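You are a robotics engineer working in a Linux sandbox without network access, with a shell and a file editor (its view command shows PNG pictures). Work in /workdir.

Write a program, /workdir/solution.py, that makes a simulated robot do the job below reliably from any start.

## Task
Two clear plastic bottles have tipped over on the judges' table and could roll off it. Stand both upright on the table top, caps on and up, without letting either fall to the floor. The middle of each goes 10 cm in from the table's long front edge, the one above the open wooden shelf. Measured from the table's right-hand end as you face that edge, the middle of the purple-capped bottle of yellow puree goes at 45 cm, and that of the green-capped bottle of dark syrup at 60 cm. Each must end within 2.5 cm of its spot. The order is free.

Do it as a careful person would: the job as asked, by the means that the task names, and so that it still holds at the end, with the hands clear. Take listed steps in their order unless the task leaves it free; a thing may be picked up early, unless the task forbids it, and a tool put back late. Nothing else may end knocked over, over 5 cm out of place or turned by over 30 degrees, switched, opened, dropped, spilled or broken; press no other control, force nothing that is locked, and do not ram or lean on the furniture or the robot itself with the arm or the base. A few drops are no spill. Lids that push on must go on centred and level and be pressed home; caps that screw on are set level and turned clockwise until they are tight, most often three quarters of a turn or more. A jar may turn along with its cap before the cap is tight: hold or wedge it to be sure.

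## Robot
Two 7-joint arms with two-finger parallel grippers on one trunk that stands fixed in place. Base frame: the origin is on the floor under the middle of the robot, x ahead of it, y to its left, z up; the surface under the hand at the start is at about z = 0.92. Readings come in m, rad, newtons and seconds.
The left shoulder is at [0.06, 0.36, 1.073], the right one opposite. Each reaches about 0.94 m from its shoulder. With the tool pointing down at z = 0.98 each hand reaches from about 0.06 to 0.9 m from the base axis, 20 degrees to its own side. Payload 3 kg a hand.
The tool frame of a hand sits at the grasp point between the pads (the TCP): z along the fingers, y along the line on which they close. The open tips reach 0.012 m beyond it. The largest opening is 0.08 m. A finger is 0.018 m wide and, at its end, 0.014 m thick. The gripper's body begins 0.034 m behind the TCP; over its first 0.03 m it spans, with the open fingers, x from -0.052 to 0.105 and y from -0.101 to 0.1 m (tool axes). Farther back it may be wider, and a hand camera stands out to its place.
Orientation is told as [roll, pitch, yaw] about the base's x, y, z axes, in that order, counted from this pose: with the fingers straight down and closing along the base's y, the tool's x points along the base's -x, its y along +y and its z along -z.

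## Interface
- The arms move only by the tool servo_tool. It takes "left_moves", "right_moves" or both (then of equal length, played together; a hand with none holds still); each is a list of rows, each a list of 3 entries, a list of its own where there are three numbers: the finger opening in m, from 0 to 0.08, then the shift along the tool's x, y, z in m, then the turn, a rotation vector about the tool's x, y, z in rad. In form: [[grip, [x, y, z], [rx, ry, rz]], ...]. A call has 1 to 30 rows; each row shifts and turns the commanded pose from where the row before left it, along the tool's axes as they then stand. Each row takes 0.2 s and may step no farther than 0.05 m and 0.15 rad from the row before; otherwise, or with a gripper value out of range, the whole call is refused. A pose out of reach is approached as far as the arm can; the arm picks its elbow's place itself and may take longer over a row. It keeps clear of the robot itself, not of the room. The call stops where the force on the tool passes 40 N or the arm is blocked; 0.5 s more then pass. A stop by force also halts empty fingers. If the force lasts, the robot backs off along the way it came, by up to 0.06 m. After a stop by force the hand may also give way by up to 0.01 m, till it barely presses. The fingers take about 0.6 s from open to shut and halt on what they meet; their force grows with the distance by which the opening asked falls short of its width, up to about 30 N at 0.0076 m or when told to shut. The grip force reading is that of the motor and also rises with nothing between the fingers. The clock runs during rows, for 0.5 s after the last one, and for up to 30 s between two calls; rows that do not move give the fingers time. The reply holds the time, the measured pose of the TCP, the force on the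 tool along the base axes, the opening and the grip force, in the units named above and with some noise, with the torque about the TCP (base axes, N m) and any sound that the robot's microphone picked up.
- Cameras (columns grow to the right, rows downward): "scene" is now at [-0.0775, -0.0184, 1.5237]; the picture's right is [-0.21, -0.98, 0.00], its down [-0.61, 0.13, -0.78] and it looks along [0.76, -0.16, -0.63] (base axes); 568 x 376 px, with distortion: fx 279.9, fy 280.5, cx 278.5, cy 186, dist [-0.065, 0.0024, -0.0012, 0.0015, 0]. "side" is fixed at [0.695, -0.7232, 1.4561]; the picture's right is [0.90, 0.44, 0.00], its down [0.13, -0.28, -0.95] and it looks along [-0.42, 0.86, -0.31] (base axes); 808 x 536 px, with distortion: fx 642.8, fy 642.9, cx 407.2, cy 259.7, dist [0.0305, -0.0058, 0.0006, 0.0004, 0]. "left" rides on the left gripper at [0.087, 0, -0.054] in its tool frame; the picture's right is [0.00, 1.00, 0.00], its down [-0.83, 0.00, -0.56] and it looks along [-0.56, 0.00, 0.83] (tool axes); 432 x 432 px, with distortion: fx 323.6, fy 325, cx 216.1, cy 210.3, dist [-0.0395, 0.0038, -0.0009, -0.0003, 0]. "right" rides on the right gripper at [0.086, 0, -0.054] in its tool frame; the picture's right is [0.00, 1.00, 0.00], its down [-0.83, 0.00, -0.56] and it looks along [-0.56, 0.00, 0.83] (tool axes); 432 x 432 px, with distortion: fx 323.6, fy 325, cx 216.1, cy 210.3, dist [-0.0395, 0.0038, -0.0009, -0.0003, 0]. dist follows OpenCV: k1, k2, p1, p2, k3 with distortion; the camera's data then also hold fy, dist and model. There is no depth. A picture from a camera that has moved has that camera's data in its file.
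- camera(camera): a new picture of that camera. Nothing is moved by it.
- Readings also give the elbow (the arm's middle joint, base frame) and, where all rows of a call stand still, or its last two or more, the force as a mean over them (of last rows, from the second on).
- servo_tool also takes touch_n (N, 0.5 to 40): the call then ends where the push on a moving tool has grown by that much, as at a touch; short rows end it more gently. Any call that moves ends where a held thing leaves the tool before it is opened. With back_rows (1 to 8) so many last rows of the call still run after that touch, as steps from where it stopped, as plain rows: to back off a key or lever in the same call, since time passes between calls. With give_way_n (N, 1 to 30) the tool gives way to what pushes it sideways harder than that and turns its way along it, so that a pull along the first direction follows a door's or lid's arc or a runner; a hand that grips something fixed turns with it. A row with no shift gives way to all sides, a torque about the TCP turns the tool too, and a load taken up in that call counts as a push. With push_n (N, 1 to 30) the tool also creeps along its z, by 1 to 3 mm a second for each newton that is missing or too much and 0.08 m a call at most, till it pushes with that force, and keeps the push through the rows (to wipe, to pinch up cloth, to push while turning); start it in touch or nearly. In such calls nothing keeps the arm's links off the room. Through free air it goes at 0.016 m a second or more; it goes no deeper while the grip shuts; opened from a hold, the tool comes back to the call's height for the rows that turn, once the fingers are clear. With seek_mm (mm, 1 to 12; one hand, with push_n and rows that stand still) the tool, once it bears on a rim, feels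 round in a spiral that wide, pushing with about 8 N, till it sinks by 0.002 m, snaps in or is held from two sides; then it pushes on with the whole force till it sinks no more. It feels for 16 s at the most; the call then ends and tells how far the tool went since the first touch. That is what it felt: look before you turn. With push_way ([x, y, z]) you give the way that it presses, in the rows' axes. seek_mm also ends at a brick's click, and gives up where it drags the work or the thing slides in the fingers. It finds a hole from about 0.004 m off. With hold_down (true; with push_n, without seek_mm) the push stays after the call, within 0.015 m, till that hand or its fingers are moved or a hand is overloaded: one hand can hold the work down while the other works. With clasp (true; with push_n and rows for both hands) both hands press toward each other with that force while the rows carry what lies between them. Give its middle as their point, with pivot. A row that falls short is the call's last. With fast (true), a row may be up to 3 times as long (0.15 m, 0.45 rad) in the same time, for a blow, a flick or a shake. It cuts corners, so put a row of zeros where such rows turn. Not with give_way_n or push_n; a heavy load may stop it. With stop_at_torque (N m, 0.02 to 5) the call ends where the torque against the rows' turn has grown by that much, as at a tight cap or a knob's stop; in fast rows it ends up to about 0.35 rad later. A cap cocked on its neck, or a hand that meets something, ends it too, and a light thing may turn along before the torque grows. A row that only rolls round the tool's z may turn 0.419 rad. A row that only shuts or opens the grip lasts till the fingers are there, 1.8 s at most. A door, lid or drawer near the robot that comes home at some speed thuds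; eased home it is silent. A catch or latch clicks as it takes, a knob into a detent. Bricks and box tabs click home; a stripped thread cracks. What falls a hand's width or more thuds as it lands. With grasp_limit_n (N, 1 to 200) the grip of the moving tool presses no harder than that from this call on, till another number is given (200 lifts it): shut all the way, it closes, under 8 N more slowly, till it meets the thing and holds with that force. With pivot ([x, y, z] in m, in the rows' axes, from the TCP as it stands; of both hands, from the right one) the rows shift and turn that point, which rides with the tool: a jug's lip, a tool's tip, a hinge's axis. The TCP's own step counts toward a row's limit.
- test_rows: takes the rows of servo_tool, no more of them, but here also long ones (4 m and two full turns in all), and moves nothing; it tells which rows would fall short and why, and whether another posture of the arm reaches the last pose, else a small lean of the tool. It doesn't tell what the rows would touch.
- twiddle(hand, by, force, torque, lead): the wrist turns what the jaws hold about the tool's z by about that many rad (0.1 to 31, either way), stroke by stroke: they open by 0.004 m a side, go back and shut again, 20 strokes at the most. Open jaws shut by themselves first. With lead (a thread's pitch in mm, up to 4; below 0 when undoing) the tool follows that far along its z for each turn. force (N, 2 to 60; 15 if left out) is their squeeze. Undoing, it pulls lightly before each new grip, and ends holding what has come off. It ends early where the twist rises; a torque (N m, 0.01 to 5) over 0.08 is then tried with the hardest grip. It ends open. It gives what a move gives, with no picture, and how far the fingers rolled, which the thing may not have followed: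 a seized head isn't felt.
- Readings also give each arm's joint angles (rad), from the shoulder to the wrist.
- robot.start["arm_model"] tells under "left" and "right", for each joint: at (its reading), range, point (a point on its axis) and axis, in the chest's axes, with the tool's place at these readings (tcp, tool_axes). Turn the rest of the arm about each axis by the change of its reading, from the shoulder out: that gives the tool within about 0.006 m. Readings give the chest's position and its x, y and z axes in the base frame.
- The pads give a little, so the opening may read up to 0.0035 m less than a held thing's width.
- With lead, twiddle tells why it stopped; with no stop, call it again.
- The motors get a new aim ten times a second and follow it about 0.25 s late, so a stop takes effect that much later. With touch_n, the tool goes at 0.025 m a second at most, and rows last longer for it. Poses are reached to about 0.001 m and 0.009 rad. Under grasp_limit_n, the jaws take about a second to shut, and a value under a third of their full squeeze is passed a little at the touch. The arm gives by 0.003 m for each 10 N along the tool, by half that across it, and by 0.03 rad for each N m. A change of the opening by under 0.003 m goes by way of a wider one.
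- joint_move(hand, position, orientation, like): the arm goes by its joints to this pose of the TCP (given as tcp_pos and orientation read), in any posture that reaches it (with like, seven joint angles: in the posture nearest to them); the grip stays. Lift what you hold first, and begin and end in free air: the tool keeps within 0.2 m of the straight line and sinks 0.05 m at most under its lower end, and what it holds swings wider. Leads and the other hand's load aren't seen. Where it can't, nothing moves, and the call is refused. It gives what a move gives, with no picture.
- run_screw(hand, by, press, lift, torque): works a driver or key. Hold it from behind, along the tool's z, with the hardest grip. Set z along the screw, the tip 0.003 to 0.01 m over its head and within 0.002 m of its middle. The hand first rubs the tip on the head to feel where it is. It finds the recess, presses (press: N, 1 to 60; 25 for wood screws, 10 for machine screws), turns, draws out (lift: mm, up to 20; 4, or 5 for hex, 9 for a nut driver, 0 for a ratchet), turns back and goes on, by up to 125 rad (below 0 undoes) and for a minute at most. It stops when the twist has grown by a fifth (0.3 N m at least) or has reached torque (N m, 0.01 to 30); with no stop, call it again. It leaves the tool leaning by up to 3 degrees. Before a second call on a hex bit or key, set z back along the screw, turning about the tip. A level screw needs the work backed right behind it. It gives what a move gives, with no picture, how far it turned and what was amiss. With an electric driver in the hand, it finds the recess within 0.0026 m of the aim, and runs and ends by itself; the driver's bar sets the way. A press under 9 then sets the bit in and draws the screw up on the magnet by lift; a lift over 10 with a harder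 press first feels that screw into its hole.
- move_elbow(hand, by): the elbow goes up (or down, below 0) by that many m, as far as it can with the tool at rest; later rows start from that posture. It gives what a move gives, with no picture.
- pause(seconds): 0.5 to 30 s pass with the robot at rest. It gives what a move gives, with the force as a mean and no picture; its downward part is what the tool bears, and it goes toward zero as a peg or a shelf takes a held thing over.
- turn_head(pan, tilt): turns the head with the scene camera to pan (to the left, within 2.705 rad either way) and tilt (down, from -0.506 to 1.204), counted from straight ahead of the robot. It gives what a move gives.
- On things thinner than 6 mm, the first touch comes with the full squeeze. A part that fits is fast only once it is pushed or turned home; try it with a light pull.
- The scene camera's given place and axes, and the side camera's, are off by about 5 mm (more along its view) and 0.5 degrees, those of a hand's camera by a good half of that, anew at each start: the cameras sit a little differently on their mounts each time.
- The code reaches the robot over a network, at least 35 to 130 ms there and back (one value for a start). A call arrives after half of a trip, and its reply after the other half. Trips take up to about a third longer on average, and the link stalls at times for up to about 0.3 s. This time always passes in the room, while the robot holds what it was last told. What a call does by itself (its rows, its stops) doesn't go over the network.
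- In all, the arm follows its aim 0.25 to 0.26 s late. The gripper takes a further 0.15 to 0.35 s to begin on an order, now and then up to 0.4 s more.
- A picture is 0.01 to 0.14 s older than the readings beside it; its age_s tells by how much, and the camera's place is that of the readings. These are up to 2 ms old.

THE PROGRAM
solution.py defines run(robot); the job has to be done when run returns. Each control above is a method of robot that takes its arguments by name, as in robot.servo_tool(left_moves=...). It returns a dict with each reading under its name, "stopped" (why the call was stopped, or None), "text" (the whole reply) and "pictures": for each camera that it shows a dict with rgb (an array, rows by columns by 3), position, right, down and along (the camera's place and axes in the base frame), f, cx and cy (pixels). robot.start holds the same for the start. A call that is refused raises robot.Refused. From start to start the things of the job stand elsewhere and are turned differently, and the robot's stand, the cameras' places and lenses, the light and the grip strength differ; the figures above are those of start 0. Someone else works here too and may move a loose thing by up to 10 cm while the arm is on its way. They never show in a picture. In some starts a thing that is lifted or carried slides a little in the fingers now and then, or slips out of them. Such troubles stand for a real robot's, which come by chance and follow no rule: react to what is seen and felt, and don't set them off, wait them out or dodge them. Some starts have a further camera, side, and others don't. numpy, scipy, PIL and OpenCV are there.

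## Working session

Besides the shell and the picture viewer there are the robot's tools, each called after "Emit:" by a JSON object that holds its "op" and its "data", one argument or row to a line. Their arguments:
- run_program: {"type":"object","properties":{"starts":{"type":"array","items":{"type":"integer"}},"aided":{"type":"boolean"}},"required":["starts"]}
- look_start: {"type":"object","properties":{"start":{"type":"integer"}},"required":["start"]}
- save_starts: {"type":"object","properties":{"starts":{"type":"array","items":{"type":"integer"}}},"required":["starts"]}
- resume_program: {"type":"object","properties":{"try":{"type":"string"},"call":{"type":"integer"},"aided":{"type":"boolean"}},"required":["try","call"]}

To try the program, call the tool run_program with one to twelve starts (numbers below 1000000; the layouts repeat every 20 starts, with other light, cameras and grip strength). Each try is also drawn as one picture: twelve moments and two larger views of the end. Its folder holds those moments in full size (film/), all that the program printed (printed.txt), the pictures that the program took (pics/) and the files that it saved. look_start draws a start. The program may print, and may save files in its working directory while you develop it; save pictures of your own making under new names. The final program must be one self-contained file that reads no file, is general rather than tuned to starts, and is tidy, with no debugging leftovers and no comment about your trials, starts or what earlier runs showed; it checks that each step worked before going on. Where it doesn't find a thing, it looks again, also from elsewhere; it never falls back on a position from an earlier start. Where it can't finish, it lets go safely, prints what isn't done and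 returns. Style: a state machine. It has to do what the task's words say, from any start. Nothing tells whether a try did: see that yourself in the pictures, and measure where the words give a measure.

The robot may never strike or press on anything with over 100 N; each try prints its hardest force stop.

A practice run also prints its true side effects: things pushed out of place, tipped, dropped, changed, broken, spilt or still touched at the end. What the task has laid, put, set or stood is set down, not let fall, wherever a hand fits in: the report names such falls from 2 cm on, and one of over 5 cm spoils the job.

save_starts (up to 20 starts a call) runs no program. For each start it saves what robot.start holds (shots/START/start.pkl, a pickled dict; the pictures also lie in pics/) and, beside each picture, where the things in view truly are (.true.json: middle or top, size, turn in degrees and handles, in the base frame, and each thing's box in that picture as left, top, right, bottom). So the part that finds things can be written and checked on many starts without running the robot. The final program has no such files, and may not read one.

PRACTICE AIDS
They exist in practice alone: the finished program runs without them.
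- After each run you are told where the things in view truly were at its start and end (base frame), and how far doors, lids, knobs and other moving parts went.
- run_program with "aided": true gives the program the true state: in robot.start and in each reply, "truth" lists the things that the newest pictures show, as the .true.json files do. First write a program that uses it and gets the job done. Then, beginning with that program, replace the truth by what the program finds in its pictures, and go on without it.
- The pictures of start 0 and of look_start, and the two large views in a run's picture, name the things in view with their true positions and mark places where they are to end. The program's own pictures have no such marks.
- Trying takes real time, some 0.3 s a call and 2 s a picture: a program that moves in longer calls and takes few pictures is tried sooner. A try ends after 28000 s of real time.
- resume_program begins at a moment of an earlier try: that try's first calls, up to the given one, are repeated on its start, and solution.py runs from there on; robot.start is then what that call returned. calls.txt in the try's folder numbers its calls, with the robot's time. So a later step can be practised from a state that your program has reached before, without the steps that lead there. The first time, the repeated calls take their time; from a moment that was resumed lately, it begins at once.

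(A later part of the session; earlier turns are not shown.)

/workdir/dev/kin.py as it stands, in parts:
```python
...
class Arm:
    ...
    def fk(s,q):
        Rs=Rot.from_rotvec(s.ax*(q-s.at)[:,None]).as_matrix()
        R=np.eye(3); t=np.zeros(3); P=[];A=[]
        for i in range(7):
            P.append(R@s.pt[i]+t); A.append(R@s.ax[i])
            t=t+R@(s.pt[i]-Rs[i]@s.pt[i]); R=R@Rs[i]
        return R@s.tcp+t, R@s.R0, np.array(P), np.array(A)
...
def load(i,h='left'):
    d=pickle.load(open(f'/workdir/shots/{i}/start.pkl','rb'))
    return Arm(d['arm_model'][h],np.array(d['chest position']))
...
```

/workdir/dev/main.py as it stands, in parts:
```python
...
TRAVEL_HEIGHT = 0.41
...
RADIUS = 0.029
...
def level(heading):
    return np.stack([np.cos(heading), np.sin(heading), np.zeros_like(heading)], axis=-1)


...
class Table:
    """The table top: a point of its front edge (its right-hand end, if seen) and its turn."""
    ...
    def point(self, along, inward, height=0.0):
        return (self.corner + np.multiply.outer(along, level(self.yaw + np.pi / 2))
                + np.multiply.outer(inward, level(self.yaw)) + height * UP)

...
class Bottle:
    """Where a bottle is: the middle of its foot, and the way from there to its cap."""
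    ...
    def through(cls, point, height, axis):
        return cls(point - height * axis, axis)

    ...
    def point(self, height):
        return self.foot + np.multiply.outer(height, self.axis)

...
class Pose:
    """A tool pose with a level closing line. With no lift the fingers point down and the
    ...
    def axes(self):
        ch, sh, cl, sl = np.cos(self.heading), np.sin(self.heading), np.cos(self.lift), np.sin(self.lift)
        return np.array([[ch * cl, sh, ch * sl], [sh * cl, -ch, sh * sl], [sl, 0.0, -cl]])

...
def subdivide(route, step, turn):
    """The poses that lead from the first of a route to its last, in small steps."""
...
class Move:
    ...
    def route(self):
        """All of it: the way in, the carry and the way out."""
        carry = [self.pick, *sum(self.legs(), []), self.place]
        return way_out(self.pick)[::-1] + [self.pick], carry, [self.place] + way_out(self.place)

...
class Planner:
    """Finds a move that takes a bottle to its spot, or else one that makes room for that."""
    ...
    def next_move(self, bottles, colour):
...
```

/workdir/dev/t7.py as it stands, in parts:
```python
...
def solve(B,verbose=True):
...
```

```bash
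        for (pick, place), turn_at in product(headings, turn_places):
            yield Move(self.table, colour, start, end, pick, place, turn_at, height)

    def clear(self, bottles, colour, end, least_gap, height):
        """The moves to this end that touch nothing, each with its cost."""
        others = [bottle for other, bottle in bottles.items() if other != colour]
        for move in self.moves(colour, bottles[colour], end, height):
            to_bottles, to_clutter = move.clearance(others, self.hand.elbow)
            if to_bottles >= least_gap and to_clutter >= 0.0:
                yield move.cost(to_bottles), move

    def best(self, bottles, colour, end, least_gap, height):
        ranked = sorted(self.clear(bottles, colour, end, least_gap, height), key=lambda pair: pair[0])
        return next((move for _, move in ranked if self.hand.can_reach(sum(move.route(), []))), None)


# ---------------------------------------------------------------- Moving

class Hand:
    """One arm, with the pose and the opening that it was last told."""

    def __init__(self, robot, side):
        self.robot = robot
        self.side = side
        self.reply = robot.start
        self.grip = OPEN
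        self.pose = Pose(np.zeros(3), np.pi)
        self.take_over_reading()

    def reading(self, name):
        return np.array(self.reply[f"{self.side}_{name}"])

    @property
    def elbow(self):
        return self.reading("elbow")

    @property
    def holds_bottle(self):
        return self.grip == 0.0 and abs(self.reading("opening") - 2 * RADIUS) < 0.008

    def take_over_reading(self):
        turned = Rotation.from_euler("xyz", self.reading("orientation")).as_matrix()
        self.axes = axes = turned @ np.diag([-1.0, 1.0, -1.0])
        heading = nearest_turn(np.arctan2(axes[0, 1], -axes[1, 1]), self.pose.heading)
        self.pose = Pose(self.reading("tcp_pos"), heading, np.arctan2(axes[2, 0], -axes[2, 2]))

    def rows(self, poses):
        position, axes = self.pose.position, self.axes
        for pose in poses:
            turn = Rotation.from_matrix(axes.T @ pose.axes).as_rotvec()
            yield [self.grip, ((pose.position - position) @ axes).tolist(), turn.tolist()]
            position, axes = pose.position, pose.axes

    def servo(self, rows, **options):
        self.reply = self.robot.servo_tool(**{f"{self.side}_moves": list(rows)}, **options)
        return self.reply["stopped"] is None

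    def can_reach(self, route):
        rows = list(self.rows(subdivide([self.pose, *route], 1.0, 1.0)))
        return "every row is in reach" in self.robot.test_rows(**{f"{self.side}_moves": rows[:30]})["text"]

    def move(self, *route, step=0.03, turn=0.1, **options):
        """Goes through these poses; tells whether it got to the last without being stopped."""
        poses = subdivide([self.pose, *route], step, turn)
        while batch := list(islice(poses, 30)):
            arrived = self.servo(self.rows(batch), **options)
            if not arrived or np.linalg.norm(self.reading("tcp_pos") - batch[-1].position) > 0.015:
                self.take_over_reading()
                return False
            self.pose, self.axes = batch[-1], batch[-1].axes
        return True

    def fingers(self, opening, **options):
        self.grip = opening
        self.servo([[opening, [0, 0, 0], [0, 0, 0]]], **options)

    def look(self):
        """Comes to rest and takes a picture."""
        self.reply = self.robot.pause(seconds=0.5)
        self.take_over_reading()
        return View(self.robot.camera(camera=self.side)["pictures"][self.side])


# ---------------------------------------------------------------- The job

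class State(Enum):
    SURVEY = auto()
    LOOK = auto()
    PLAN = auto()
    APPROACH = auto()
    GRASP = auto()
    CARRY = auto()
    SET_DOWN = auto()
    RELEASE = auto()
    WITHDRAW = auto()
    FINISH = auto()


class Job:
    """The state machine: each state is a method that returns the next state."""

    def __init__(self, robot):
        self.robot = robot
        self.hand = Hand(robot, "left")
        self.scout = Hand(robot, "right")
        self.table = None
        self.bottles = {}
        self.move = None
        self.neck_when_gripped = None
        self.rounds = 0

    def run(self):
        state = State.SURVEY
        while state is not None:
            state = getattr(self, state.name.lower())()

    def survey(self):
        """Follows the table's front edge to the right, up to its corner."""
        edge = self.rough_edge()
        if edge is None:
            return State.FINISH
        spot, first_sighting = self.scout.pose.position, None
        for height in (0.35, 0.35, 0.35, 0.42, 0.30, 0.42, 0.30):
            self.scout.move(Pose(edge.point(edge.along(spot), 0.0, height), edge.yaw + np.pi))
            seen = find_table(self.scout.look(), 0.25)
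            if seen is None or abs(edge.inward(seen.corner)) > 0.05:
                spot = edge.point(edge.along(spot) + 0.1, 0.0)
                continue
            if first_sighting is None:
                first_sighting = seen.point(seen.along(spot), 0.0)
            if seen.end_seen:
                run = first_sighting - seen.corner
                self.table = replace(seen, yaw=np.arctan2(-run[0], run[1])) if run[1] > 0.25 else seen
                self.scout.move(Pose(self.table.point(-0.05, 0.05, TRAVEL_HEIGHT), edge.yaw + np.pi))
                return State.LOOK
            edge, spot = seen, seen.point(-0.08, 0.0)
        return State.FINISH

    def rough_edge(self):
        edge = find_table(View(self.robot.start["pictures"]["scene"]), 0.75)
        for pan, tilt in ((0.0, 0.85), (0.35, 0.85), (-0.35, 0.85), (0.0, 0.6)):
            if edge is None:
                self.robot.turn_head(pan=pan, tilt=tilt)
                edge = find_table(View(self.robot.camera(camera="scene")["pictures"]["scene"]), 0.75)
        return edge

    def look(self):
        """Finds both bottles afresh, from as many lookouts as that takes."""
        self.bottles = {}
        for along, inward in LOOKOUTS:
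            self.hand.move(Pose(self.table.point(along, inward, TRAVEL_HEIGHT), self.table.yaw + np.pi))
            self.bottles.update(self.bottles_in(self.hand.look()))
            if len(self.bottles) == len(SPOTS):
                break
        return State.PLAN

    def bottles_in(self, view):
        found = {colour: find_bottle(view, self.table, colour) for colour in SPOTS}
        return {colour: bottle for colour, bottle in found.items() if bottle is not None}

    def is_done(self, colour):
        bottle = self.bottles.get(colour)
        return (bottle is not None and bottle.standing
                and np.linalg.norm(bottle.foot - self.table.point(*SPOTS[colour])) < ON_SPOT)

    def plan(self):
        """Chooses the next move, for the first bottle that isn't on its spot and can be helped."""
        self.rounds += 1
        planner = Planner(self.table, self.hand)
        for colour in SPOTS:
            if self.rounds <= MAX_ROUNDS and colour in self.bottles and not self.is_done(colour):
                self.move = planner.next_move(self.bottles, colour)
                if self.move is not None:
                    return State.APPROACH
        return State.FINISH

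    def retry(self, reason, state=State.WITHDRAW):
        print(f"{NAMES[self.move.colour]}: {reason}")
        return state

    def neck(self, bottle):
        """The neck's shift from that pose. With the camera on the foot's side it can't be told."""
        if self.move.held.axis[0] < 0:
            return np.zeros(3)
        return neck_shift(self.hand.look(), self.move.colour, bottle)

    def approach(self):
        """Puts the open fingers round the bottle, checking at each stage that it is still there."""
        *_, over, high = way_out(self.move.pick)
        if not self.hand.move(high, over):
            return self.retry("the way to it was blocked")
        seen = self.bottles_in(self.hand.look())
        if self.move.colour not in seen or any(
                bottle.offset_from(self.bottles.get(colour, bottle)) > 0.03 for colour, bottle in seen.items()):
            return self.retry("things are not where they were")
        self.move.start = seen[self.move.colour]
        for pose, touch in ((way_out(self.move.pick)[1], {}), (self.move.pick, {"touch_n": 5})):
            if not self.hand.move(pose, step=0.015, **touch):
                return self.retry("the hand met something")
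            shift = self.neck(self.move.start)
            if shift is None or abs(shift[0]) > 0.014 or abs(shift[1]) > 0.008:
                return self.retry("it is not between the fingers")
        return State.GRASP

    def grasp(self):
        self.hand.fingers(0.0, grasp_limit_n=GRIP_FORCE)
        self.neck_when_gripped = self.neck(self.move.pick.in_base(self.move.held))
        if not self.hand.holds_bottle or self.neck_when_gripped is None:
            return self.retry("the grip missed")
        return State.CARRY

    def carry(self):
        """Carries the bottle low over the table, and checks after each leg how it sits."""
        sag = 0.0
        for leg in self.move.legs():
            arrived = self.hand.move(*(pose.raised(sag) for pose in leg), step=0.012, turn=0.06)
            neck = self.neck(self.hand.pose.in_base(self.move.held))
            if not self.hand.holds_bottle:
                return self.retry("it slipped out")
            if not arrived:
                return self.retry("the carry was stopped", State.SET_DOWN)
            if neck is None or abs(neck[2] - self.neck_when_gripped[2]) > 0.008:
                return self.retry("it slid in the fingers", State.SET_DOWN)
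            sag = max(0.0, self.neck_when_gripped[0] - neck[0]) * np.sin(self.hand.pose.lift)
        return State.SET_DOWN

    def set_down(self):
        """Lowers the bottle till the table bears it."""
        carried = self.hand.pose.in_base(self.move.held)
        lowest = carried.foot[2] - RADIUS * np.sqrt(max(0.0, 1 - carried.axis[2] ** 2))
        depth = lowest - TABLE_Z + (0.02 if carried.standing else 0.008)
        touched = not self.hand.move(self.hand.pose.raised(-depth), step=0.003, touch_n=3)
        if not self.hand.holds_bottle:
            return self.retry("it slipped out")
        return State.RELEASE if touched else self.retry("the table wasn't felt", State.RELEASE)

    def release(self):
        """Lets go in stages. A bottle that follows a finger is steadied and let go again."""
        rest = self.hand.pose
        bottle = rest.in_base(self.move.held)
        if not bottle.standing:
            return State.WITHDRAW
        for _ in range(6):
            if self.comes_free(rest, bottle):
                return State.WITHDRAW
            self.retry("it follows a finger")
            self.hand.move(rest, step=0.003, touch_n=5)
            self.hand.fingers(0.0, grasp_limit_n=5)
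        return State.WITHDRAW

    def comes_free(self, rest, bottle):
        before = self.neck(bottle)
        for opening, pose in ((2 * RADIUS + 0.010, rest), (OPEN, way_out(rest)[0])):
            self.hand.fingers(opening)
            self.hand.move(pose, step=0.001)
            now = self.neck(bottle)
            if before is not None and now is not None and abs(now[1] - before[1]) > 0.0035:
                return False
        return True

    def withdraw(self):
        """Opens, backs slowly away from the bottle, and rises."""
        self.hand.fingers(OPEN)
        _, clear, over, high = way_out(self.hand.pose)
        self.hand.move(clear, step=0.005, touch_n=8)
        if not self.hand.move(over, high):
            self.hand.move(self.hand.pose.at_travel_height(), step=0.015)
        return State.LOOK

    def finish(self):
        if self.table is None:
            print("Not done: the table's corner wasn't found, so neither bottle was moved.")
            return None
        for colour, name in NAMES.items():
            bottle = self.bottles.get(colour)
            if bottle is None:
                print(f"Not done: the {name} wasn't found.")
            elif not bottle.standing:
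                print(f"Not done: the {name} is still lying.")
            else:
                miss = np.linalg.norm(bottle.foot - self.table.point(*SPOTS[colour]))
                verdict = "Done" if self.is_done(colour) else "Not done"
                print(f"{verdict}: the {name} stands {1000 * miss:.0f} mm from its spot.")
        return None


def run(robot):
    Job(robot).run()
E
cat > dev/trace.py <<'E'


# ---- dev tracing
import time as _time
def _log(*a):
    print(*a, file=open('log.txt', 'a'))
def _wrap(name):
    f = getattr(Job, name)
    def g(self):
        t = _time.process_time(); r = f(self); h = self.hand
        np.set_printoptions(precision=3, suppress=True, linewidth=200)
        _log(h.reply['time'], name, '->', r and r.name, 'cpu %.1f' % (_time.process_time() - t), h.pose.position, np.degrees([h.pose.heading, h.pose.lift]).round(), 'op', h.reading('opening'), 'elbow', h.elbow, 'q', h.reading('joint angles').round(2))
        if name == 'survey': _log('   ', self.table)
        if name == 'look': _log('   ', {c: (b.point(0.084), 'up' if b.standing else round(np.degrees(b.heading), 1)) for c, b in self.bottles.items()})
        if name == 'plan' and r is State.APPROACH:
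            m = self.move; _log('   ', m.colour, 'end', m.end, np.degrees([m.pick_heading, m.place_heading]).round(), round(m.turn_at, 2), m.height, np.array(m.clearance([b for c, b in self.bottles.items() if c != m.colour], h.elbow)))
        return r
    setattr(Job, name, g)
for _s in State: _wrap(_s.name.lower())
_neck = neck_shift
def neck_shift(*a):
    r = _neck(*a); _log('      neck', None if r is None else (r * 1000).round(1)); return r
_fits = bottle_fits
def bottle_fits(v, t, c):
    r = list(_fits(v, t, c)); _log('      fits', c, sorted([(round(float(s), 2), 'U' if b.standing else 'L') for s, b in r])[::-1][:3]); return r
_servo = Hand.servo
def _servo2(self, rows, **o):
    r = _servo(self, rows, **o)
    heard = [x for x in self.reply['text'].split('\n') if 'heard' in x]
    if not r or heard: _log('      stop', self.reply['stopped'], heard, self.reading('force'), self.reading('tcp_pos'))
    return r
Hand.servo = _servo2
_reach = Hand.can_reach
def _reach2(self, route):
    r = _reach(self, route)
    if not r:
        rows = list(self.rows(subdivide([self.pose, *route], 1.0, 1.0)))
        _log('      unreachable', len(rows), self.robot.test_rows(**{f"{self.side}_moves": rows[:30]})['text'][:400].replace('\n', ' '))
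    return r
Hand.can_reach = _reach2
E
cat > dev/mk.sh <<'E'
#!/bin/bash
cd /workdir/dev; cat main.py "$@" > ../solution.py; python3 -c "import ast;ast.parse(open('../solution.py').read())"
E
chmod +x dev/mk.sh; dev/mk.sh trace.py
cd dev; cat > t7.py <<'E'
from main import *
import time
np.set_printoptions(precision=3,suppress=True,linewidth=200)
class H:
    elbow=np.array([0.05,0.35,1.39])
    def can_reach(s,route): s.n=len(list(subdivide(route,1.0,1.0))); return True
tb=Table(np.array([0.255,-0.65,0.92]),0.0,True)
def ly(a,i,h): return Bottle.through(tb.point(a,i,RADIUS),0.084,level(np.radians(h)))
def st(a,i): return Bottle(tb.point(a,i),UP)
def desc(b): return f"({tb.along(b.point(0.084)):.2f},{tb.inward(b.point(0.084)):.2f},{'U' if b.standing else round(np.degrees(b.heading))%360})"
def solve(B,verbose=True):
    h=H();P=Planner(tb,h);out=[]
    for k in range(6):
        todo=[c for c in SPOTS if B[c].offset_from(P.on_spot(c))>0.014]
        if not todo: return out,True
        t=time.time()
        m=next((m for m in (P.next_move(B,c) for c in todo) if m),None)
        if m is None: return out+[f'NONE {time.time()-t:.1f}s'],False
        g=m.clearance([b for c,b in B.items() if c!=m.colour],h.elbow)
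        out.append(f"{m.colour[0]}->{desc(m.end)} h{np.degrees(m.pick_heading):.0f}/{np.degrees(m.place_heading):.0f} t{m.turn_at:.2f} z{m.height} gap{g[0]*1000:.0f}/{g[1]*1000:.0f} n{h.n} {time.time()-t:.1f}s")
        B={**B,m.colour:m.end}
    return out,False
if __name__=='__main__':
  p0,g0=ly(0.654,0.162,180),ly(0.796,0.186,185)
  for p,g in ((p0,g0),(p0,ly(0.75,0.15,185)),(p0,ly(0.725,0.15,185)),(ly(0.5,0.13,270),g0),(st(0.5,0.13),g0),(st(0.5,0.13),st(0.6,0.1)),(ly(0.4,0.13,220),st(0.6,0.1)),(ly(0.6,0.19,240),g0),(ly(0.8,0.15,180),ly(0.6,0.15,180))):
    print(desc(p),desc(g),*solve({'purple':p,'green':g}))
E
python3 t7.py
```

```text
(0.65,0.16,180) (0.80,0.19,185) ['p->(0.45,0.10,U) h180/270 t0.51 z0.016 gap22/4 n19 0.1s', 'g->(0.60,0.10,U) h185/270 t0.80 z0.016 gap92/4 n18 0.1s'] True
(0.65,0.16,180) (0.75,0.15,185) ['p->(0.45,0.10,U) h180/282 t0.45 z0.016 gap7/10 n19 0.1s', 'g->(0.60,0.10,U) h185/270 t0.75 z0.016 gap92/4 n18 0.1s'] True
(0.65,0.16,180) (0.72,0.15,185) ['NONE 31.6s'] False
(0.50,0.13,270) (0.80,0.19,185) ['NONE 19.6s'] False
(0.50,0.13,U) (0.80,0.19,185) ['p->(0.45,0.10,U) h294/294 t0.50 z0.016 gap53/62 n11 0.0s', 'g->(0.60,0.10,U) h185/270 t0.80 z0.016 gap92/4 n18 0.1s'] True
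(0.50,0.13,U) (0.60,0.10,U) ['g->(0.80,0.14,U) h270/270 t0.60 z0.016 gap46/34 n11 0.2s', 'p->(0.45,0.10,U) h294/294 t0.50 z0.016 gap27/62 n11 0.0s', 'g->(0.60,0.10,U) h270/270 t0.80 z0.016 gap92/34 n11 0.0s'] True
(0.40,0.13,220) (0.60,0.10,U) ['g->(0.75,0.14,U) h270/270 t0.60 z0.016 gap118/34 n11 0.7s', 'p->(0.45,0.10,U) h220/294 t0.41 z0.016 gap39/16 n18 0.1s', 'g->(0.60,0.10,U) h270/270 t0.75 z0.016 gap92/34 n11 0.0s'] True
(0.60,0.19,240) (0.80,0.19,185) ['g->(0.60,0.10,U) h185/294 t0.80 z0.016 gap19/16 n18 15.6s', 'NONE 19.1s'] False
(0.80,0.15,180) (0.60,0.15,180) ['g->(0.35,0.13,180) h180/180 t0.35 z0.016 gap76/61 n12 1.8s', 'p->(0.45,0.10,U) h180/270 t0.80 z0.016 gap42/4 n18 0.1s', 'p->(0.90,0.14,U) h270/270 t0.45 z0.016 gap42/34 n11 2.0s', 'p->(0.45,0.10,U) h270/270 t0.90 z0.016 gap42/34 n11 0.0s', 'p->(0.90,0.14,U) h270/270 t0.45 z0.016 gap42/34 n11 2.3s', 'p->(0.45,0.10,U) h270/270 t0.90 z0.016 gap42/34 n11 0.0s'] False
```

Emit:
{"op": "run_program", "data": {
  "starts": [20,21,22,23]
}}

```text
start 20: the program ran to its end; ended at 620 s after 319 calls; force stops 0; side effects: none; picture: runs/010_start20/film.png
truly, at the start (base frame, m): puree bottle middle [0.467, 0.004, 0.949], turned -90.0 degrees; table front edge top [0.435, 0.33, 0.92], turned -90.0 degrees; syrup bottle middle [0.491, 0.146, 0.949], turned -85.0 degrees; wide-knob glass cloche middle [0.691, 0.284, 1.126], turned -90.0 degrees; diffuser cover middle [0.667, 0.259, 1.055], turned -90.0 degrees; diffuser cover middle [0.665, 0.089, 1.055], turned -90.0 degrees; aroma glass middle [0.664, 0.341, 1.044], turned -90.0 degrees; mist diffuser middle [0.667, 0.259, 1.034], turned -90.0 degrees; aroma glass middle [0.713, 0.343, 1.044], turned -90.0 degrees; aroma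 glass middle [0.749, 0.26, 1.044], turned -90.0 degrees; aroma glass middle [0.748, 0.309, 1.044], turned -90.0 degrees; first mist switch middle [0.587, 0.28, 0.97], turned to 50.0 degrees (shut 0.0, open 50.0); mist diffuser middle [0.665, 0.089, 1.034], turned -90.0 degrees; second mist switch middle [0.587, 0.08, 0.97], turned to 50.0 degrees (shut 0.0, open 50.0); black vapour stand middle [0.696, 0.18, 0.963], turned -90.0 degrees; lid middle [0.412, 0.139, 0.949], turned -85.0 degrees
truly, at the end (base frame, m): puree bottle middle [0.408, -0.201, 1.004], turned -74.0 degrees; table front edge top [0.435, 0.33, 0.92], turned -90.0 degrees; syrup bottle middle [0.416, -0.018, 1.004], turned -15.0 degrees; lid middle [0.416, -0.018, 1.083], turned -15.0 degrees; lid middle [0.408, -0.201, 1.083], turned -74.0 degrees
truly, parts that move: first mist switch turns from 0 (shut) to 50 (open) degrees: 50 at the start, 50 to 50 on the way, 50 at the end; second mist switch turns from 0 (shut) to 50 (open) degrees: 50 at the start, 50 to 50 on the way, 50 at the end
syrup bottle: the carry was stopped
syrup bottle: the carry was stopped
syrup bottle: the hand met something
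syrup bottle: the hand met something
syrup bottle: the hand met something
syrup bottle: the hand met something
syrup bottle: the hand met something
syrup bottle: the hand met something
syrup bottle: the hand met something
syrup bottle: the hand met something
syrup bottle: the hand met something
syrup bottle: the hand met something
syrup bottle: the hand met something
syrup bottle: the hand met something
syrup bottle: the hand met something
Done: the puree bottle stands 5 mm from its spot.
Not done: the syrup bottle stands 32 mm from its spot.

start 21: the program ran to its end; ended at 143 s after 90 calls; force stops 0; side effects: none; picture: runs/010_start21/film.png
truly, at the start (base frame, m): puree bottle middle [0.367, -0.046, 0.949], turned -90.0 degrees; table front edge top [0.335, 0.28, 0.92], turned -90.0 degrees; syrup bottle middle [0.391, 0.096, 0.949], turned -85.0 degrees; round-knob glass cloche middle [0.618, -0.296, 1.05], turned -90.0 degrees; wide-knob glass cloche middle [0.591, 0.234, 1.126], turned -90.0 degrees; diffuser cover middle [0.565, 0.039, 1.055], turned -90.0 degrees
truly, at the end (base frame, m): puree bottle middle [0.306, -0.253, 1.004], turned -75.0 degrees; table front edge top [0.335, 0.28, 0.92], turned -90.0 degrees; syrup bottle middle [0.305, -0.101, 1.004], turned -15.0 degrees; lid middle [0.305, -0.101, 1.083], turned -15.0 degrees; lid middle [0.306, -0.253, 1.083], turned -75.0 degrees
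truly, parts that move: second mist switch turns from 0 (shut) to 50 (open) degrees: 50 at the start, 50 to 50 on the way, 50 at the end; first mist switch turns from 0 (shut) to 50 (open) degrees: 50 at the start, 50 to 50 on the way, 50 at the end
Done: the puree bottle stands 3 mm from its spot.
Done: the syrup bottle stands 2 mm from its spot.

start 22: the program ran to its end; ended at 150 s after 90 calls; force stops 0; side effects: none; picture: runs/010_start22/film.png
truly, at the start (base frame, m): puree bottle middle [0.417, -0.046, 0.949], turned -90.0 degrees; table front edge top [0.385, 0.28, 0.92], turned -90.0 degrees; syrup bottle middle [0.441, 0.096, 0.949], turned -85.0 degrees; wide-knob glass cloche middle [0.641, 0.234, 1.126], turned -90.0 degrees; diffuser cover middle [0.617, 0.209, 1.055], turned -90.0 degrees; diffuser cover middle [0.615, 0.039, 1.055], turned -90.0 degrees; round-knob glass cloche middle [0.668, -0.296, 1.05], turned -90.0 degrees; mist diffuser middle [0.617, 0.209, 1.034], turned -90.0 degrees; aroma glass middle [0.614, 0.291, 1.044], turned -90.0 degrees; mist diffuser middle [0.615, 0.039, 1.034], turned -90.0 degrees; first mist switch middle [0.537, 0.23, 0.97], turned to 50.0 degrees (shut 0.0, open 50.0); aroma glass middle [0.663, 0.293, 1.044], turned -90.0 degrees; aroma glass middle [0.699, 0.21, 1.044], turned -90.0 degrees; second mist switch middle [0.537, 0.03, 0.97], turned to 50.0 degrees (shut 0.0, open 50.0); aroma glass middle [0.698, 0.259, 1.044], turned -90.0 degrees; lid middle [0.362, 0.09, 0.949], turned -85.0 degrees
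truly, at the end (base frame, m): puree bottle middle [0.356, -0.253, 1.004], turned -75.0 degrees; table front edge top [0.385, 0.28, 0.92], turned -90.0 degrees; syrup bottle middle [0.356, -0.104, 1.004], turned -14.0 degrees; lid middle [0.356, -0.104, 1.083], turned -14.0 degrees; lid middle [0.356, -0.253, 1.083], turned -75.0 degrees
truly, parts that move: first mist switch turns from 0 (shut) to 50 (open) degrees: 50 at the start, 50 to 50 on the way, 50 at the end; second mist switch turns from 0 (shut) to 50 (open) degrees: 50 at the start, 50 to 50 on the way, 50 at the end
Done: the puree bottle stands 4 mm from its spot.
Done: the syrup bottle stands 4 mm from its spot.

start 23: the program ran to its end; ended at 144 s after 90 calls; force stops 0; side effects: none; picture: runs/010_start23/film.png
truly, at the start (base frame, m): puree bottle middle [0.467, 0.003, 0.949], turned -90.0 degrees; table front edge top [0.435, 0.33, 0.92], turned -90.0 degrees; syrup bottle middle [0.491, 0.147, 0.949], turned -85.0 degrees; round-knob glass cloche middle [0.718, -0.246, 1.05], turned -90.0 degrees
truly, at the end (base frame, m): puree bottle middle [0.406, -0.2, 1.004], turned -75.0 degrees; table front edge top [0.435, 0.33, 0.92], turned -90.0 degrees; syrup bottle middle [0.405, -0.05, 1.004], turned -15.0 degrees; lid middle [0.405, -0.05, 1.083], turned -15.0 degrees; lid middle [0.406, -0.2, 1.083], turned -75.0 degrees
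truly, parts that move: second mist switch turns from 0 (shut) to 50 (open) degrees: 50 at the start, 50 to 50 on the way, 50 at the end; first mist switch turns from 0 (shut) to 50 (open) degrees: 50 at the start, 50 to 50 on the way, 50 at the end
Done: the puree bottle stands 2 mm from its spot.
Done: the syrup bottle stands 3 mm from its spot.
```

```bash
cd /workdir; head -90 runs/010_start20/log.txt | cut -c1-260
```

```text
0.0 survey -> LOOK cpu 0.7 [0.536 0.246 1.36 ] [180.   0.] op 0.0803 elbow [0.106 0.347 1.396] q [ 0.13 -0.11  0.09  1.44  0.01  1.81  0.23]
    Table(corner=array([ 0.308, -0.65 ,  0.92 ]), yaw=np.float64(0.0019682544945579714), end_seen=True)
      fits purple [(0.82, 'L')]
      fits green [(0.8, 'L'), (0.27, 'U')]
13.6 look -> PLAN cpu 1.3 [ 0.308 -0.032  1.33 ] [180.   0.] op 0.0803 elbow [0.028 0.328 1.398] q [ 0.36 -0.28  0.52  1.66  0.14  1.73  0.89]
    {'purple': (array([0.462, 0.003, 0.949]), np.float64(-179.7)), 'green': (array([0.488, 0.148, 0.949]), np.float64(-173.1))}
13.6 plan -> APPROACH cpu 0.2 [ 0.308 -0.032  1.33 ] [180.   0.] op 0.0803 elbow [0.028 0.328 1.398] q [ 0.36 -0.28  0.52  1.66  0.14  1.73  0.89]
    purple end Bottle(foot=array([ 0.408, -0.2  ,  0.92 ]), axis=array([0., 0., 1.])) [180. 270.] 0.45 0.016 [0.026 0.004]
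      fits purple [(0.83, 'L')]
      fits green []
      neck [7.  0.5 3. ]
      neck [-1.  0.  0.]
28.7 approach -> GRASP cpu 2.1 [0.472 0.005 0.951] [180.  -0.] op 0.0803 elbow [0.17  0.293 1.373] q [ 0.29  0.16  0.43  2.22 -0.1   0.78  0.79]
      neck [0. 1. 2.]
32.4 grasp -> CARRY cpu 0.2 [0.472 0.005 0.951] [180.  -0.] op 0.0559 elbow [0.17  0.293 1.373] q [ 0.29  0.16  0.43  2.22 -0.1   0.78  0.79]
      neck [0.5 1.  0. ]
      neck [ 0.  2. -2.]
      neck [0.3 0.  0. ]
53.5 carry -> SET_DOWN cpu 0.8 [ 0.408 -0.198  1.011] [270.  90.] op 0.0559 elbow [0.286 0.324 1.307] q [-0.17  0.62  1.1   2.14  2.14  0.74  0.18]
      stop stopped in row 6 (left hand): the force on the tool changed by as much as was asked; the commanded pose now lies on the row's line, as far along as the tool got [] [ 0.4  0.  -0.8] [ 0.408 -0.198  0.999]
55.7 set_down -> RELEASE cpu 0.0 [ 0.408 -0.198  0.999] [270.  90.] op 0.0559 elbow [0.291 0.322 1.301] q [-0.15  0.65  1.08  2.14  2.13  0.74  0.16]
      neck [0.  0.5 0. ]
      neck [0.  0.5 0. ]
      neck [0.  0.5 0. ]
66.6 release -> WITHDRAW cpu 0.8 [ 0.408 -0.184  1.   ] [270.  90.] op 0.0798 elbow [0.287 0.327 1.307] q [-0.19  0.62  1.09  2.18  2.12  0.77  0.17]
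74.0 withdraw -> LOOK cpu 0.0 [ 0.408 -0.065  1.33 ] [270.  90.] op 0.0798 elbow [0.138 0.49  1.364] q [-1.41  0.63  2.37  2.26  1.53  0.45  1.15]
      fits purple [(0.79, 'U'), (0.54, 'L')]
      fits green [(0.79, 'L'), (0.27, 'U')]
80.3 look -> PLAN cpu 1.3 [ 0.308 -0.029  1.328] [180.  -0.] op 0.0798 elbow [0.119 0.384 1.393] q [-1.31  0.32  2.49  1.67 -0.2   1.73  1.17]
    {'purple': (array([ 0.403, -0.202,  1.004]), 'up'), 'green': (array([0.488, 0.148, 0.949]), np.float64(-173.4))}
80.3 plan -> APPROACH cpu 0.1 [ 0.308 -0.029  1.328] [180.  -0.] op 0.0798 elbow [0.119 0.384 1.393] q [-1.31  0.32  2.49  1.67 -0.2   1.73  1.17]
    green end Bottle(foot=array([ 0.407, -0.05 ,  0.92 ]), axis=array([0., 0., 1.])) [187. 270.] 0.8 0.016 [0.094 0.004]
      fits purple []
      fits green [(0.78, 'L')]
      neck [0. 0. 2.]
      neck [0.6 0.4 1.2]
95.2 approach -> GRASP cpu 1.4 [0.496 0.146 0.951] [186.   0.] op 0.0798 elbow [0.174 0.408 1.377] q [-1.13  0.3   1.58  2.4  -0.42  0.79  0.86]
      neck [ 0.6 -0.2  0. ]
98.9 grasp -> CARRY cpu 0.3 [0.496 0.146 0.951] [185.   0.] op 0.0557 elbow [0.173 0.405 1.373] q [-1.12  0.3   1.58  2.4  -0.43  0.79  0.85]
      neck [ 0.8  1.8 -1. ]
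      neck [ 1.   1.7 -0.7]
      stop stopped in row 15 (left hand): the arm was blocked (forearm on something outside); the commanded pose is now the measured one [] [ 1.   0.  -2.6] [ 0.417 -0.007  1.011]
      neck [1.  1.5 0. ]
119.3 carry -> SET_DOWN cpu 0.9 [ 0.417 -0.006  1.011] [270.  90.] op 0.0557 elbow [0.291 0.59  1.04 ] q [-1.04  1.65  1.49  2.7   0.31 -0.11  1.15]
      stop stopped in row 4 (left hand): the arm was blocked (forearm on something outside); the commanded pose is now the measured one [] [-0.6  0.6 -3.5] [ 0.418 -0.006  1.005]
121.0 set_down -> RELEASE cpu 0.0 [ 0.418 -0.006  1.005] [270.  89.] op 0.0557 elbow [0.291 0.59  1.04 ] q [-1.04  1.64  1.48  2.7   0.31 -0.1   1.14]
      neck [ 1.   1.7 -0.7]
      neck [-5.  0.  4.]
      neck [-5.8 -0.2  4. ]
132.1 release -> WITHDRAW cpu 1.0 [0.417 0.008 1.005] [270.  89.] op 0.0796 elbow [0.274 0.602 1.05 ] q [-1.09  1.63  1.48  2.72  0.32 -0.07  1.15]
139.5 withdraw -> LOOK cpu 0.0 [0.416 0.126 1.33 ] [270.  89.] op 0.0796 elbow [0.115 0.645 1.224] q [-1.61  1.26  2.3   2.57  0.56  0.46  1.81]
      fits purple [(0.79, 'U'), (0.54, 'L')]
      fits green [(0.77, 'U'), (0.49, 'L')]
145.8 look -> PLAN cpu 1.7 [ 0.308 -0.031  1.331] [180.   0.] op 0.0796 elbow [0.145 0.391 1.384] q [-1.04  0.39  2.32  1.64 -0.29  1.76  1.26]
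    {'purple': (array([ 0.403, -0.201,  1.004]), 'up'), 'green': (array([ 0.416, -0.008,  1.004]), 'up')}
145.8 plan -> APPROACH cpu 0.0 [ 0.308 -0.031  1.331] [180.   0.] op 0.0796 elbow [0.145 0.391 1.384] q [-1.04  0.39  2.32  1.64 -0.29  1.76  1.26]
    green end Bottle(foot=array([ 0.407, -0.05 ,  0.92 ]), axis=array([0., 0., 1.])) [270. 270.] 0.64 0.016 [0.093 0.061]
      fits purple [(0.66, 'U'), (0.42, 'L')]
      fits green [(0.84, 'U'), (0.38, 'L')]
      neck [5.2 0.  4.4]
      neck [4.7 0.  2.7]
166.4 approach -> GRASP cpu 2.9 [ 0.42  -0.007  0.996] [270.  90.] op 0.0796 elbow [0.29  0.587 1.04 ] q [-1.03  1.65  1.51  2.66  0.59 -0.07  0.89]
      neck [ 5.  -0.7  3.3]
170.2 grasp -> CARRY cpu 0.2 [ 0.419 -0.007  0.996] [270.  90.] op 0.0558 elbow [0.29  0.587 1.04 ] q [-1.03  1.65  1.51  2.66  0.59 -0.07  0.89]
      stop stopped in row 5 (left hand): the arm was blocked; the commanded pose is now the measured one [] [ 0.7  0.5 -3.6] [ 0.415 -0.019  1.021]
      neck [3. 2. 2.]
173.9 carry -> SET_DOWN cpu 0.3 [ 0.415 -0.019  1.021] [270.  90.] op 0.0558 elbow [0.303 0.576 1.049] q [-0.99  1.65  1.58  2.66  0.61 -0.13  0.92]
      stop stopped in row 8 (left hand): the arm was blocked (forearm on something outside); the commanded pose is now the measured one [] [ 0.   0.1 -3.3] [ 0.416 -0.018  1.004]
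176.3 set_down -> RELEASE cpu 0.0 [ 0.416 -0.018  1.004] [270.  89.] op 0.0558 elbow [0.301 0.577 1.044] q [-0.99  1.66  1.54  2.66  0.6  -0.12  0.9 ]
      neck [3.  1.5 2. ]
      neck [-4.5  0.   4.5]
      neck [-5.3  0.3  3.3]
187.2 release -> WITHDRAW cpu 1.0 [ 0.416 -0.006  1.005] [270.  89.] op 0.08 elbow [0.292 0.589 1.05 ] q [-1.04  1.63  1.54  2.68  0.61 -0.09  0.91]
194.6 withdraw -> LOOK cpu 0.0 [0.416 0.113 1.33 ] [270.  89.] op 0.08 elbow [0.104 0.639 1.243] q [-1.63  1.19  2.33  2.56  0.73  0.47  1.68]
      fits purple [(0.79, 'U'), (0.54, 'L')]
      fits green [(0.78, 'U'), (0.5, 'L')]
200.9 look -> PLAN cpu 2.1 [ 0.305 -0.028  1.329] [180.  -0.] op 0.08 elbow [0.15  0.397 1.386] q [-1.05  0.42  2.34  1.67 -0.3   1.75  1.28]
    {'purple': (array([ 0.403, -0.201,  1.004]), 'up'), 'green': (array([ 0.413, -0.018,  1.004]), 'up')}
200.9 plan -> APPROACH cpu 0.0 [ 0.305 -0.028  1.329] [180.  -0.] op 0.08 elbow [0.15  0.397 1.386] q [-1.05  0.42  2.34  1.67 -0.3   1.75  1.28]
    green end Bottle(foot=array([ 0.407, -0.05 ,  0.92 ]), axis=array([0., 0., 1.])) [270. 270.] 0.63 0.016 [0.093 0.063]
      fits purple [(0.66, 'U'), (0.42, 'L')]
      fits green [(0.84, 'U'), (0.37, 'L')]
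      neck [5.3 0.  4. ]
      stop stopped in row 4 (left hand): the arm was blocked (forearm on something outside); the commanded pose is now the measured one [] [0.7 0.2 0.3] [ 0.418 -0.008  0.998]
220.8 approach -> WITHDRAW cpu 2.7 [ 0.418 -0.008  0.998] [270.  90.] op 0.08 elbow [0.292 0.588 1.042] q [-1.03  1.66  1.52  2.66  0.63 -0.09  0.85]
228.0 withdraw -> LOOK cpu 0.0 [0.417 0.111 1.33 ] [270.  90.] op 0.08 elbow [0.102 0.63  1.248] q [-1.63  1.17  2.33  2.55  0.76  0.47  1.66]
      fits purple [(0.79, 'U'), (0.54, 'L')]
      fits green [(0.77, 'U'), (0.5, 'L')]
234.3 look -> PLAN cpu 1.7 [ 0.308 -0.03   1.33 ] [180.   0.] op 0.08 elbow [0.152 0.389 1.387] q [-1.04  0.4   2.32  1.65 -0.29  1.76  1.26]
    {'purple': (array([ 0.403, -0.201,  1.004]), 'up'), 'green': (array([ 0.413, -0.019,  1.004]), 'up')}
```

```bash
cd /workdir; for s in 21 22 23; do grep -E "^[0-9.]+ (look|grasp|carry|withdraw)" runs/010_start$s/log.txt | sed 's/cpu [0-9.]* //; s/op [0-9.]* //; s/-> [A-Z_]* //' ; echo; done; python3 - <<'E'
import pickle,numpy as np
np.set_printoptions(precision=3,suppress=True,linewidth=200)
d=pickle.load(open('/workdir/shots/0/start.pkl','rb'))
for k,v in d['arm_model']['left'].items(): print(k,np.array(v).tolist())
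for i in range(0,20,3):
    d=pickle.load(open(f'/workdir/shots/{i}/start.pkl','rb')); print(d['left_joint angles'],d['left_tcp_pos'])
E
```

```text
13.4 look [ 0.205 -0.084  1.329] [180.   0.] elbow [0.037 0.341 1.397] q [ 0.77 -0.24  0.4   1.65  0.09  1.72  1.17]
31.3 grasp [ 0.382 -0.048  0.951] [180.   0.] elbow [0.134 0.28  1.381] q [ 0.61  0.09  0.29  2.3  -0.04  0.76  0.94]
51.9 carry [ 0.305 -0.248  1.012] [270.  90.] elbow [0.171 0.234 1.354] q [0.62 0.3  0.46 2.23 2.52 0.96 0.24]
71.7 withdraw [ 0.305 -0.117  1.33 ] [270.  90.] elbow [-0.035  0.391  1.383] q [ 0.57 -0.54  0.35  2.35  2.03  0.78  1.19]
77.9 look [ 0.203 -0.079  1.328] [180.   0.] elbow [0.021 0.342 1.396] q [ 0.64 -0.28  0.49  1.67  0.14  1.71  1.14]
96.5 grasp [0.401 0.1   0.95 ] [186.  -0.] elbow [0.075 0.329 1.399] q [ 0.44 -0.17  0.22  2.61  0.05  0.7   0.72]
117.1 carry [ 0.303 -0.1    1.017] [270.  90.] elbow [0.103 0.307 1.393] q [ 0.9  -0.04 -0.04  2.66  2.37  1.18  0.35]
137.1 withdraw [0.307 0.034 1.33 ] [270.  90.] elbow [-0.085  0.492  1.337] q [ 0.72 -0.89 -0.05  2.64  1.69  0.89  1.34]
143.3 look [ 0.205 -0.082  1.33 ] [180.   0.] elbow [0.046 0.345 1.402] q [ 0.94 -0.24  0.26  1.65  0.06  1.72  1.2 ]

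14.2 look [ 0.256 -0.081  1.329] [180.   0.] elbow [0.04  0.321 1.397] q [ 0.49 -0.21  0.56  1.59  0.11  1.72  1.06]
32.9 grasp [ 0.425 -0.048  0.951] [180.  -0.] elbow [0.165 0.276 1.373] q [ 0.4   0.17  0.45  2.21 -0.11  0.78  0.92]
53.8 carry [ 0.356 -0.248  1.011] [270.  90.] elbow [0.233 0.261 1.331] q [0.24 0.46 0.8  2.12 2.37 0.85 0.19]
74.7 withdraw [ 0.355 -0.115  1.33 ] [270.  90.] elbow [-0.052  0.322  1.377] q [ 0.08 -0.55  0.63  2.3   2.05  1.03  1.27]
81.4 look [ 0.256 -0.08   1.33 ] [180.   0.] elbow [0.018 0.305 1.393] q [ 0.12 -0.29  0.83  1.59  0.22  1.74  0.97]
100.5 grasp [0.45  0.099 0.952] [186.   0.] elbow [0.109 0.315 1.393] q [-0.02 -0.06  0.62  2.47  0.05  0.73  0.66]
121.9 carry [ 0.356 -0.099  1.011] [270.  90.] elbow [0.139 0.297 1.384] q [0.31 0.06 0.46 2.56 2.26 1.2  0.37]
143.0 withdraw [0.357 0.034 1.33 ] [270.  90.] elbow [-0.102  0.375  1.359] q [ 0.2  -0.76  0.21  2.55  1.79  1.26  1.34]
149.4 look [ 0.255 -0.082  1.33 ] [180.   0.] elbow [0.037 0.318 1.396] q [ 0.38 -0.22  0.65  1.59  0.14  1.73  1.04]

12.3 look [ 0.306 -0.031  1.329] [180.   0.] elbow [0.04  0.339 1.397] q [ 0.58 -0.26  0.35  1.67  0.09  1.72  0.93]
30.9 grasp [0.478 0.004 0.952] [180.   0.] elbow [0.166 0.285 1.371] q [ 0.46  0.16  0.25  2.2  -0.06  0.78  0.75]
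51.7 carry [ 0.407 -0.197  1.012] [270.  90.] elbow [0.223 0.275 1.341] q [0.2  0.38 0.68 2.18 2.22 0.95 0.33]
72.1 withdraw [ 0.406 -0.062  1.33 ] [270.  91.] elbow [-0.025  0.325  1.385] q [ 0.03 -0.48  0.51  2.3   1.94  1.17  1.26]
78.3 look [ 0.306 -0.029  1.33 ] [180.   0.] elbow [0.01  0.311 1.391] q [ 0.1  -0.34  0.71  1.66  0.22  1.75  0.81]
96.8 grasp [0.501 0.148 0.951] [186.  -0.] elbow [0.135 0.324 1.389] q [-0.03  0.    0.48  2.4  -0.01  0.74  0.56]
117.4 carry [ 0.404 -0.048  1.014] [270.  90.] elbow [0.149 0.308 1.381] q [0.18 0.06 0.4  2.55 2.08 1.27 0.44]
137.7 withdraw [0.405 0.086 1.33 ] [270.  91.] elbow [-0.071  0.349  1.373] q [ 0.03 -0.65  0.16  2.48  1.71  1.44  1.31]
144.0 look [ 0.309 -0.031  1.329] [180.   0.] elbow [0.025 0.321 1.395] q [ 0.28 -0.28  0.58  1.65  0.16  1.74  0.87]

at [0.16685, -0.29496, 0.17122, 1.53502, 0.05236, 1.89717, 0.34732]
range [[-2.86234, 2.86234], [-1.72788, 1.72788], [-2.86234, 2.86234], [0.10472, 3.03687], [-2.86234, 2.86234], [-0.57596, 3.12414], [-3.64774, 2.07694]]
point [[0.06, 0.36, 0.0], [0.06, 0.36, 0.0], [-0.0306, 0.3753, 0.3023], [0.0438, 0.3485, 0.326], [0.3594, 0.2295, 0.5271], [0.3594, 0.2295, 0.5271], [0.4422, 0.1996, 0.4201]]
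axis [[0.0, 0.0, -1.0], [0.1661, 0.9861, 0.0], [0.2867, -0.0483, -0.9568], [0.3244, 0.9446, 0.0495], [-0.8906, 0.3226, -0.3206], [0.3406, 0.9402, 0.0], [0.0, 0.0, 1.0]]
slides [False, False, False, False, False, False, False]
tcp [0.4422, 0.1996, 0.3201]
tool_axes [[-1.0, 0.0002, 0.0], [0.0002, 1.0, 0.0], [0.0, 0.0, -1.0]]
[0.168, -0.295, 0.171, 1.534, 0.052, 1.897, 0.347] [0.4422, 0.1995, 1.3931]
[0.309, -0.318, 0.204, 1.492, 0.068, 1.96, 0.529] [0.3867, 0.1381, 1.4131]
[0.372, -0.319, 0.152, 1.485, 0.052, 1.972, 0.536] [0.3848, 0.1434, 1.4173]
[0.374, -0.279, 0.147, 1.374, 0.045, 2.046, 0.536] [0.3825, 0.1488, 1.4407]
[0.106, -0.262, 0.215, 1.433, 0.059, 1.965, 0.335] [0.4406, 0.203, 1.4156]
[0.089, -0.33, 0.106, 1.693, 0.035, 1.777, 0.195] [0.4727, 0.2638, 1.3507]
[0.199, -0.265, 0.122, 1.4, 0.035, 2.004, 0.332] [0.4337, 0.2171, 1.4285]
```

```bash
cd /workdir/dev; cat > emu.py <<'E'
from main import *
import kin
np.set_printoptions(precision=2,suppress=True,linewidth=200)
A=kin.load(0)
def step(q,pose,iters=3):
    for _ in range(iters):
        p,R,P,X=A.fk(q)
        J=np.vstack([np.cross(X,p-P).T,X.T])
        e=np.r_[pose.position-p,Rotation.from_matrix(pose.axes@R.T).as_rotvec()]
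        free=np.ones(7,bool)
        for k in range(3):
            Jf=J*free
            dq=Jf.T@np.linalg.solve(Jf@Jf.T+1e-5*np.eye(6),e)
            hit=((q+dq>A.hi)|(q+dq<A.lo))&free
            if not hit.any(): break
            free&=~hit
        q=np.clip(q+dq,A.lo,A.hi)
    return q,np.linalg.norm(e)
def play(q,route):
    Q=[];E=[]
    for pose in subdivide(route,0.02,0.08):
        q,e=step(q,pose); Q.append(q);E.append(e)
    return np.array(Q),max(E)
def elbow(q): return A.fk(q)[2][3]
def settle(like,pose):
    q=np.array(like,float)
    for _ in range(10): q,_e=step(q,pose)
    return q
if __name__=='__main__':
    from t7 import H
    for xe,yr,q0 in ((0.308,-0.65,[0.36,-0.28,0.52,1.66,0.14,1.73,0.89]),(0.205,-0.7,[0.77,-0.24,0.4,1.65,0.09,1.72,1.17])):
        tb=Table(np.array([xe,yr,0.92]),0.0,True)
        ly=lambda a,i,h: Bottle.through(tb.point(a,i,RADIUS),0.084,level(np.radians(h)))
        look=Pose(tb.point(0.62,0,TRAVEL_HEIGHT),np.pi); q=np.array(q0)
        B={'purple':ly(0.654,0.157,180),'green':ly(0.796,0.181,185)}
        for c in B:
            m=Planner(tb,H()).next_move(B,c); B[c]=m.end; cur=look
            for part in (*m.route(),[look]):
                Q,e=play(q,[cur]+part); q=Q[-1]; cur=part[-1]; print(q,elbow(q),round(e,3))
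E
python3 emu.py
```

```text
[ 0.279  0.167  0.437  2.21  -0.1    0.783  0.781] [0.172 0.292 1.372] 0.0
[-0.186  0.717  1.124  2.129  2.116  0.7    0.111] [0.305 0.33  1.288] 0.0
[-1.317  0.628  2.327  2.227  1.541  0.41   1.118] [0.153 0.48  1.362] 0.0
[-1.266  0.327  2.46   1.657 -0.207  1.739  1.185] [0.122 0.383 1.393] 0.0
[-1.109  0.406  1.568  2.387 -0.561  0.837  0.944] [0.19  0.435 1.363] 0.0
[-0.896  1.72   1.427  2.653  0.124 -0.201  1.244] [0.318 0.552 1.015] 0.0
[-1.38   1.291  2.254  2.583  0.372  0.25   1.934] [0.178 0.632 1.21 ] 0.0
[-0.788  0.535  2.21   1.638 -0.436  1.819  1.382] [0.191 0.397 1.37 ] 0.0
[ 0.658  0.064  0.259  2.333 -0.024  0.748  0.935] [0.126 0.282 1.383] 0.0
[0.39  0.397 0.699 2.217 2.494 0.926 0.138] [0.207 0.242 1.34 ] 0.0
[ 0.302 -0.573  0.557  2.333  2.079  0.89   1.247] [-0.06   0.352  1.377] 0.0
[ 0.354 -0.33   0.703  1.652  0.214  1.741  1.066] [0.002 0.325 1.393] 0.0
[ 0.214 -0.19   0.463  2.612  0.131  0.705  0.657] [0.065 0.321 1.397] 0.0
[0.637 0.023 0.219 2.664 2.371 1.229 0.308] [0.12  0.294 1.387] 0.0
[ 0.528 -0.87   0.096  2.625  1.766  1.006  1.349] [-0.107  0.448  1.34 ] 0.0
[ 0.738 -0.26   0.419  1.657  0.106  1.722  1.16 ] [0.031 0.341 1.398] 0.0
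```

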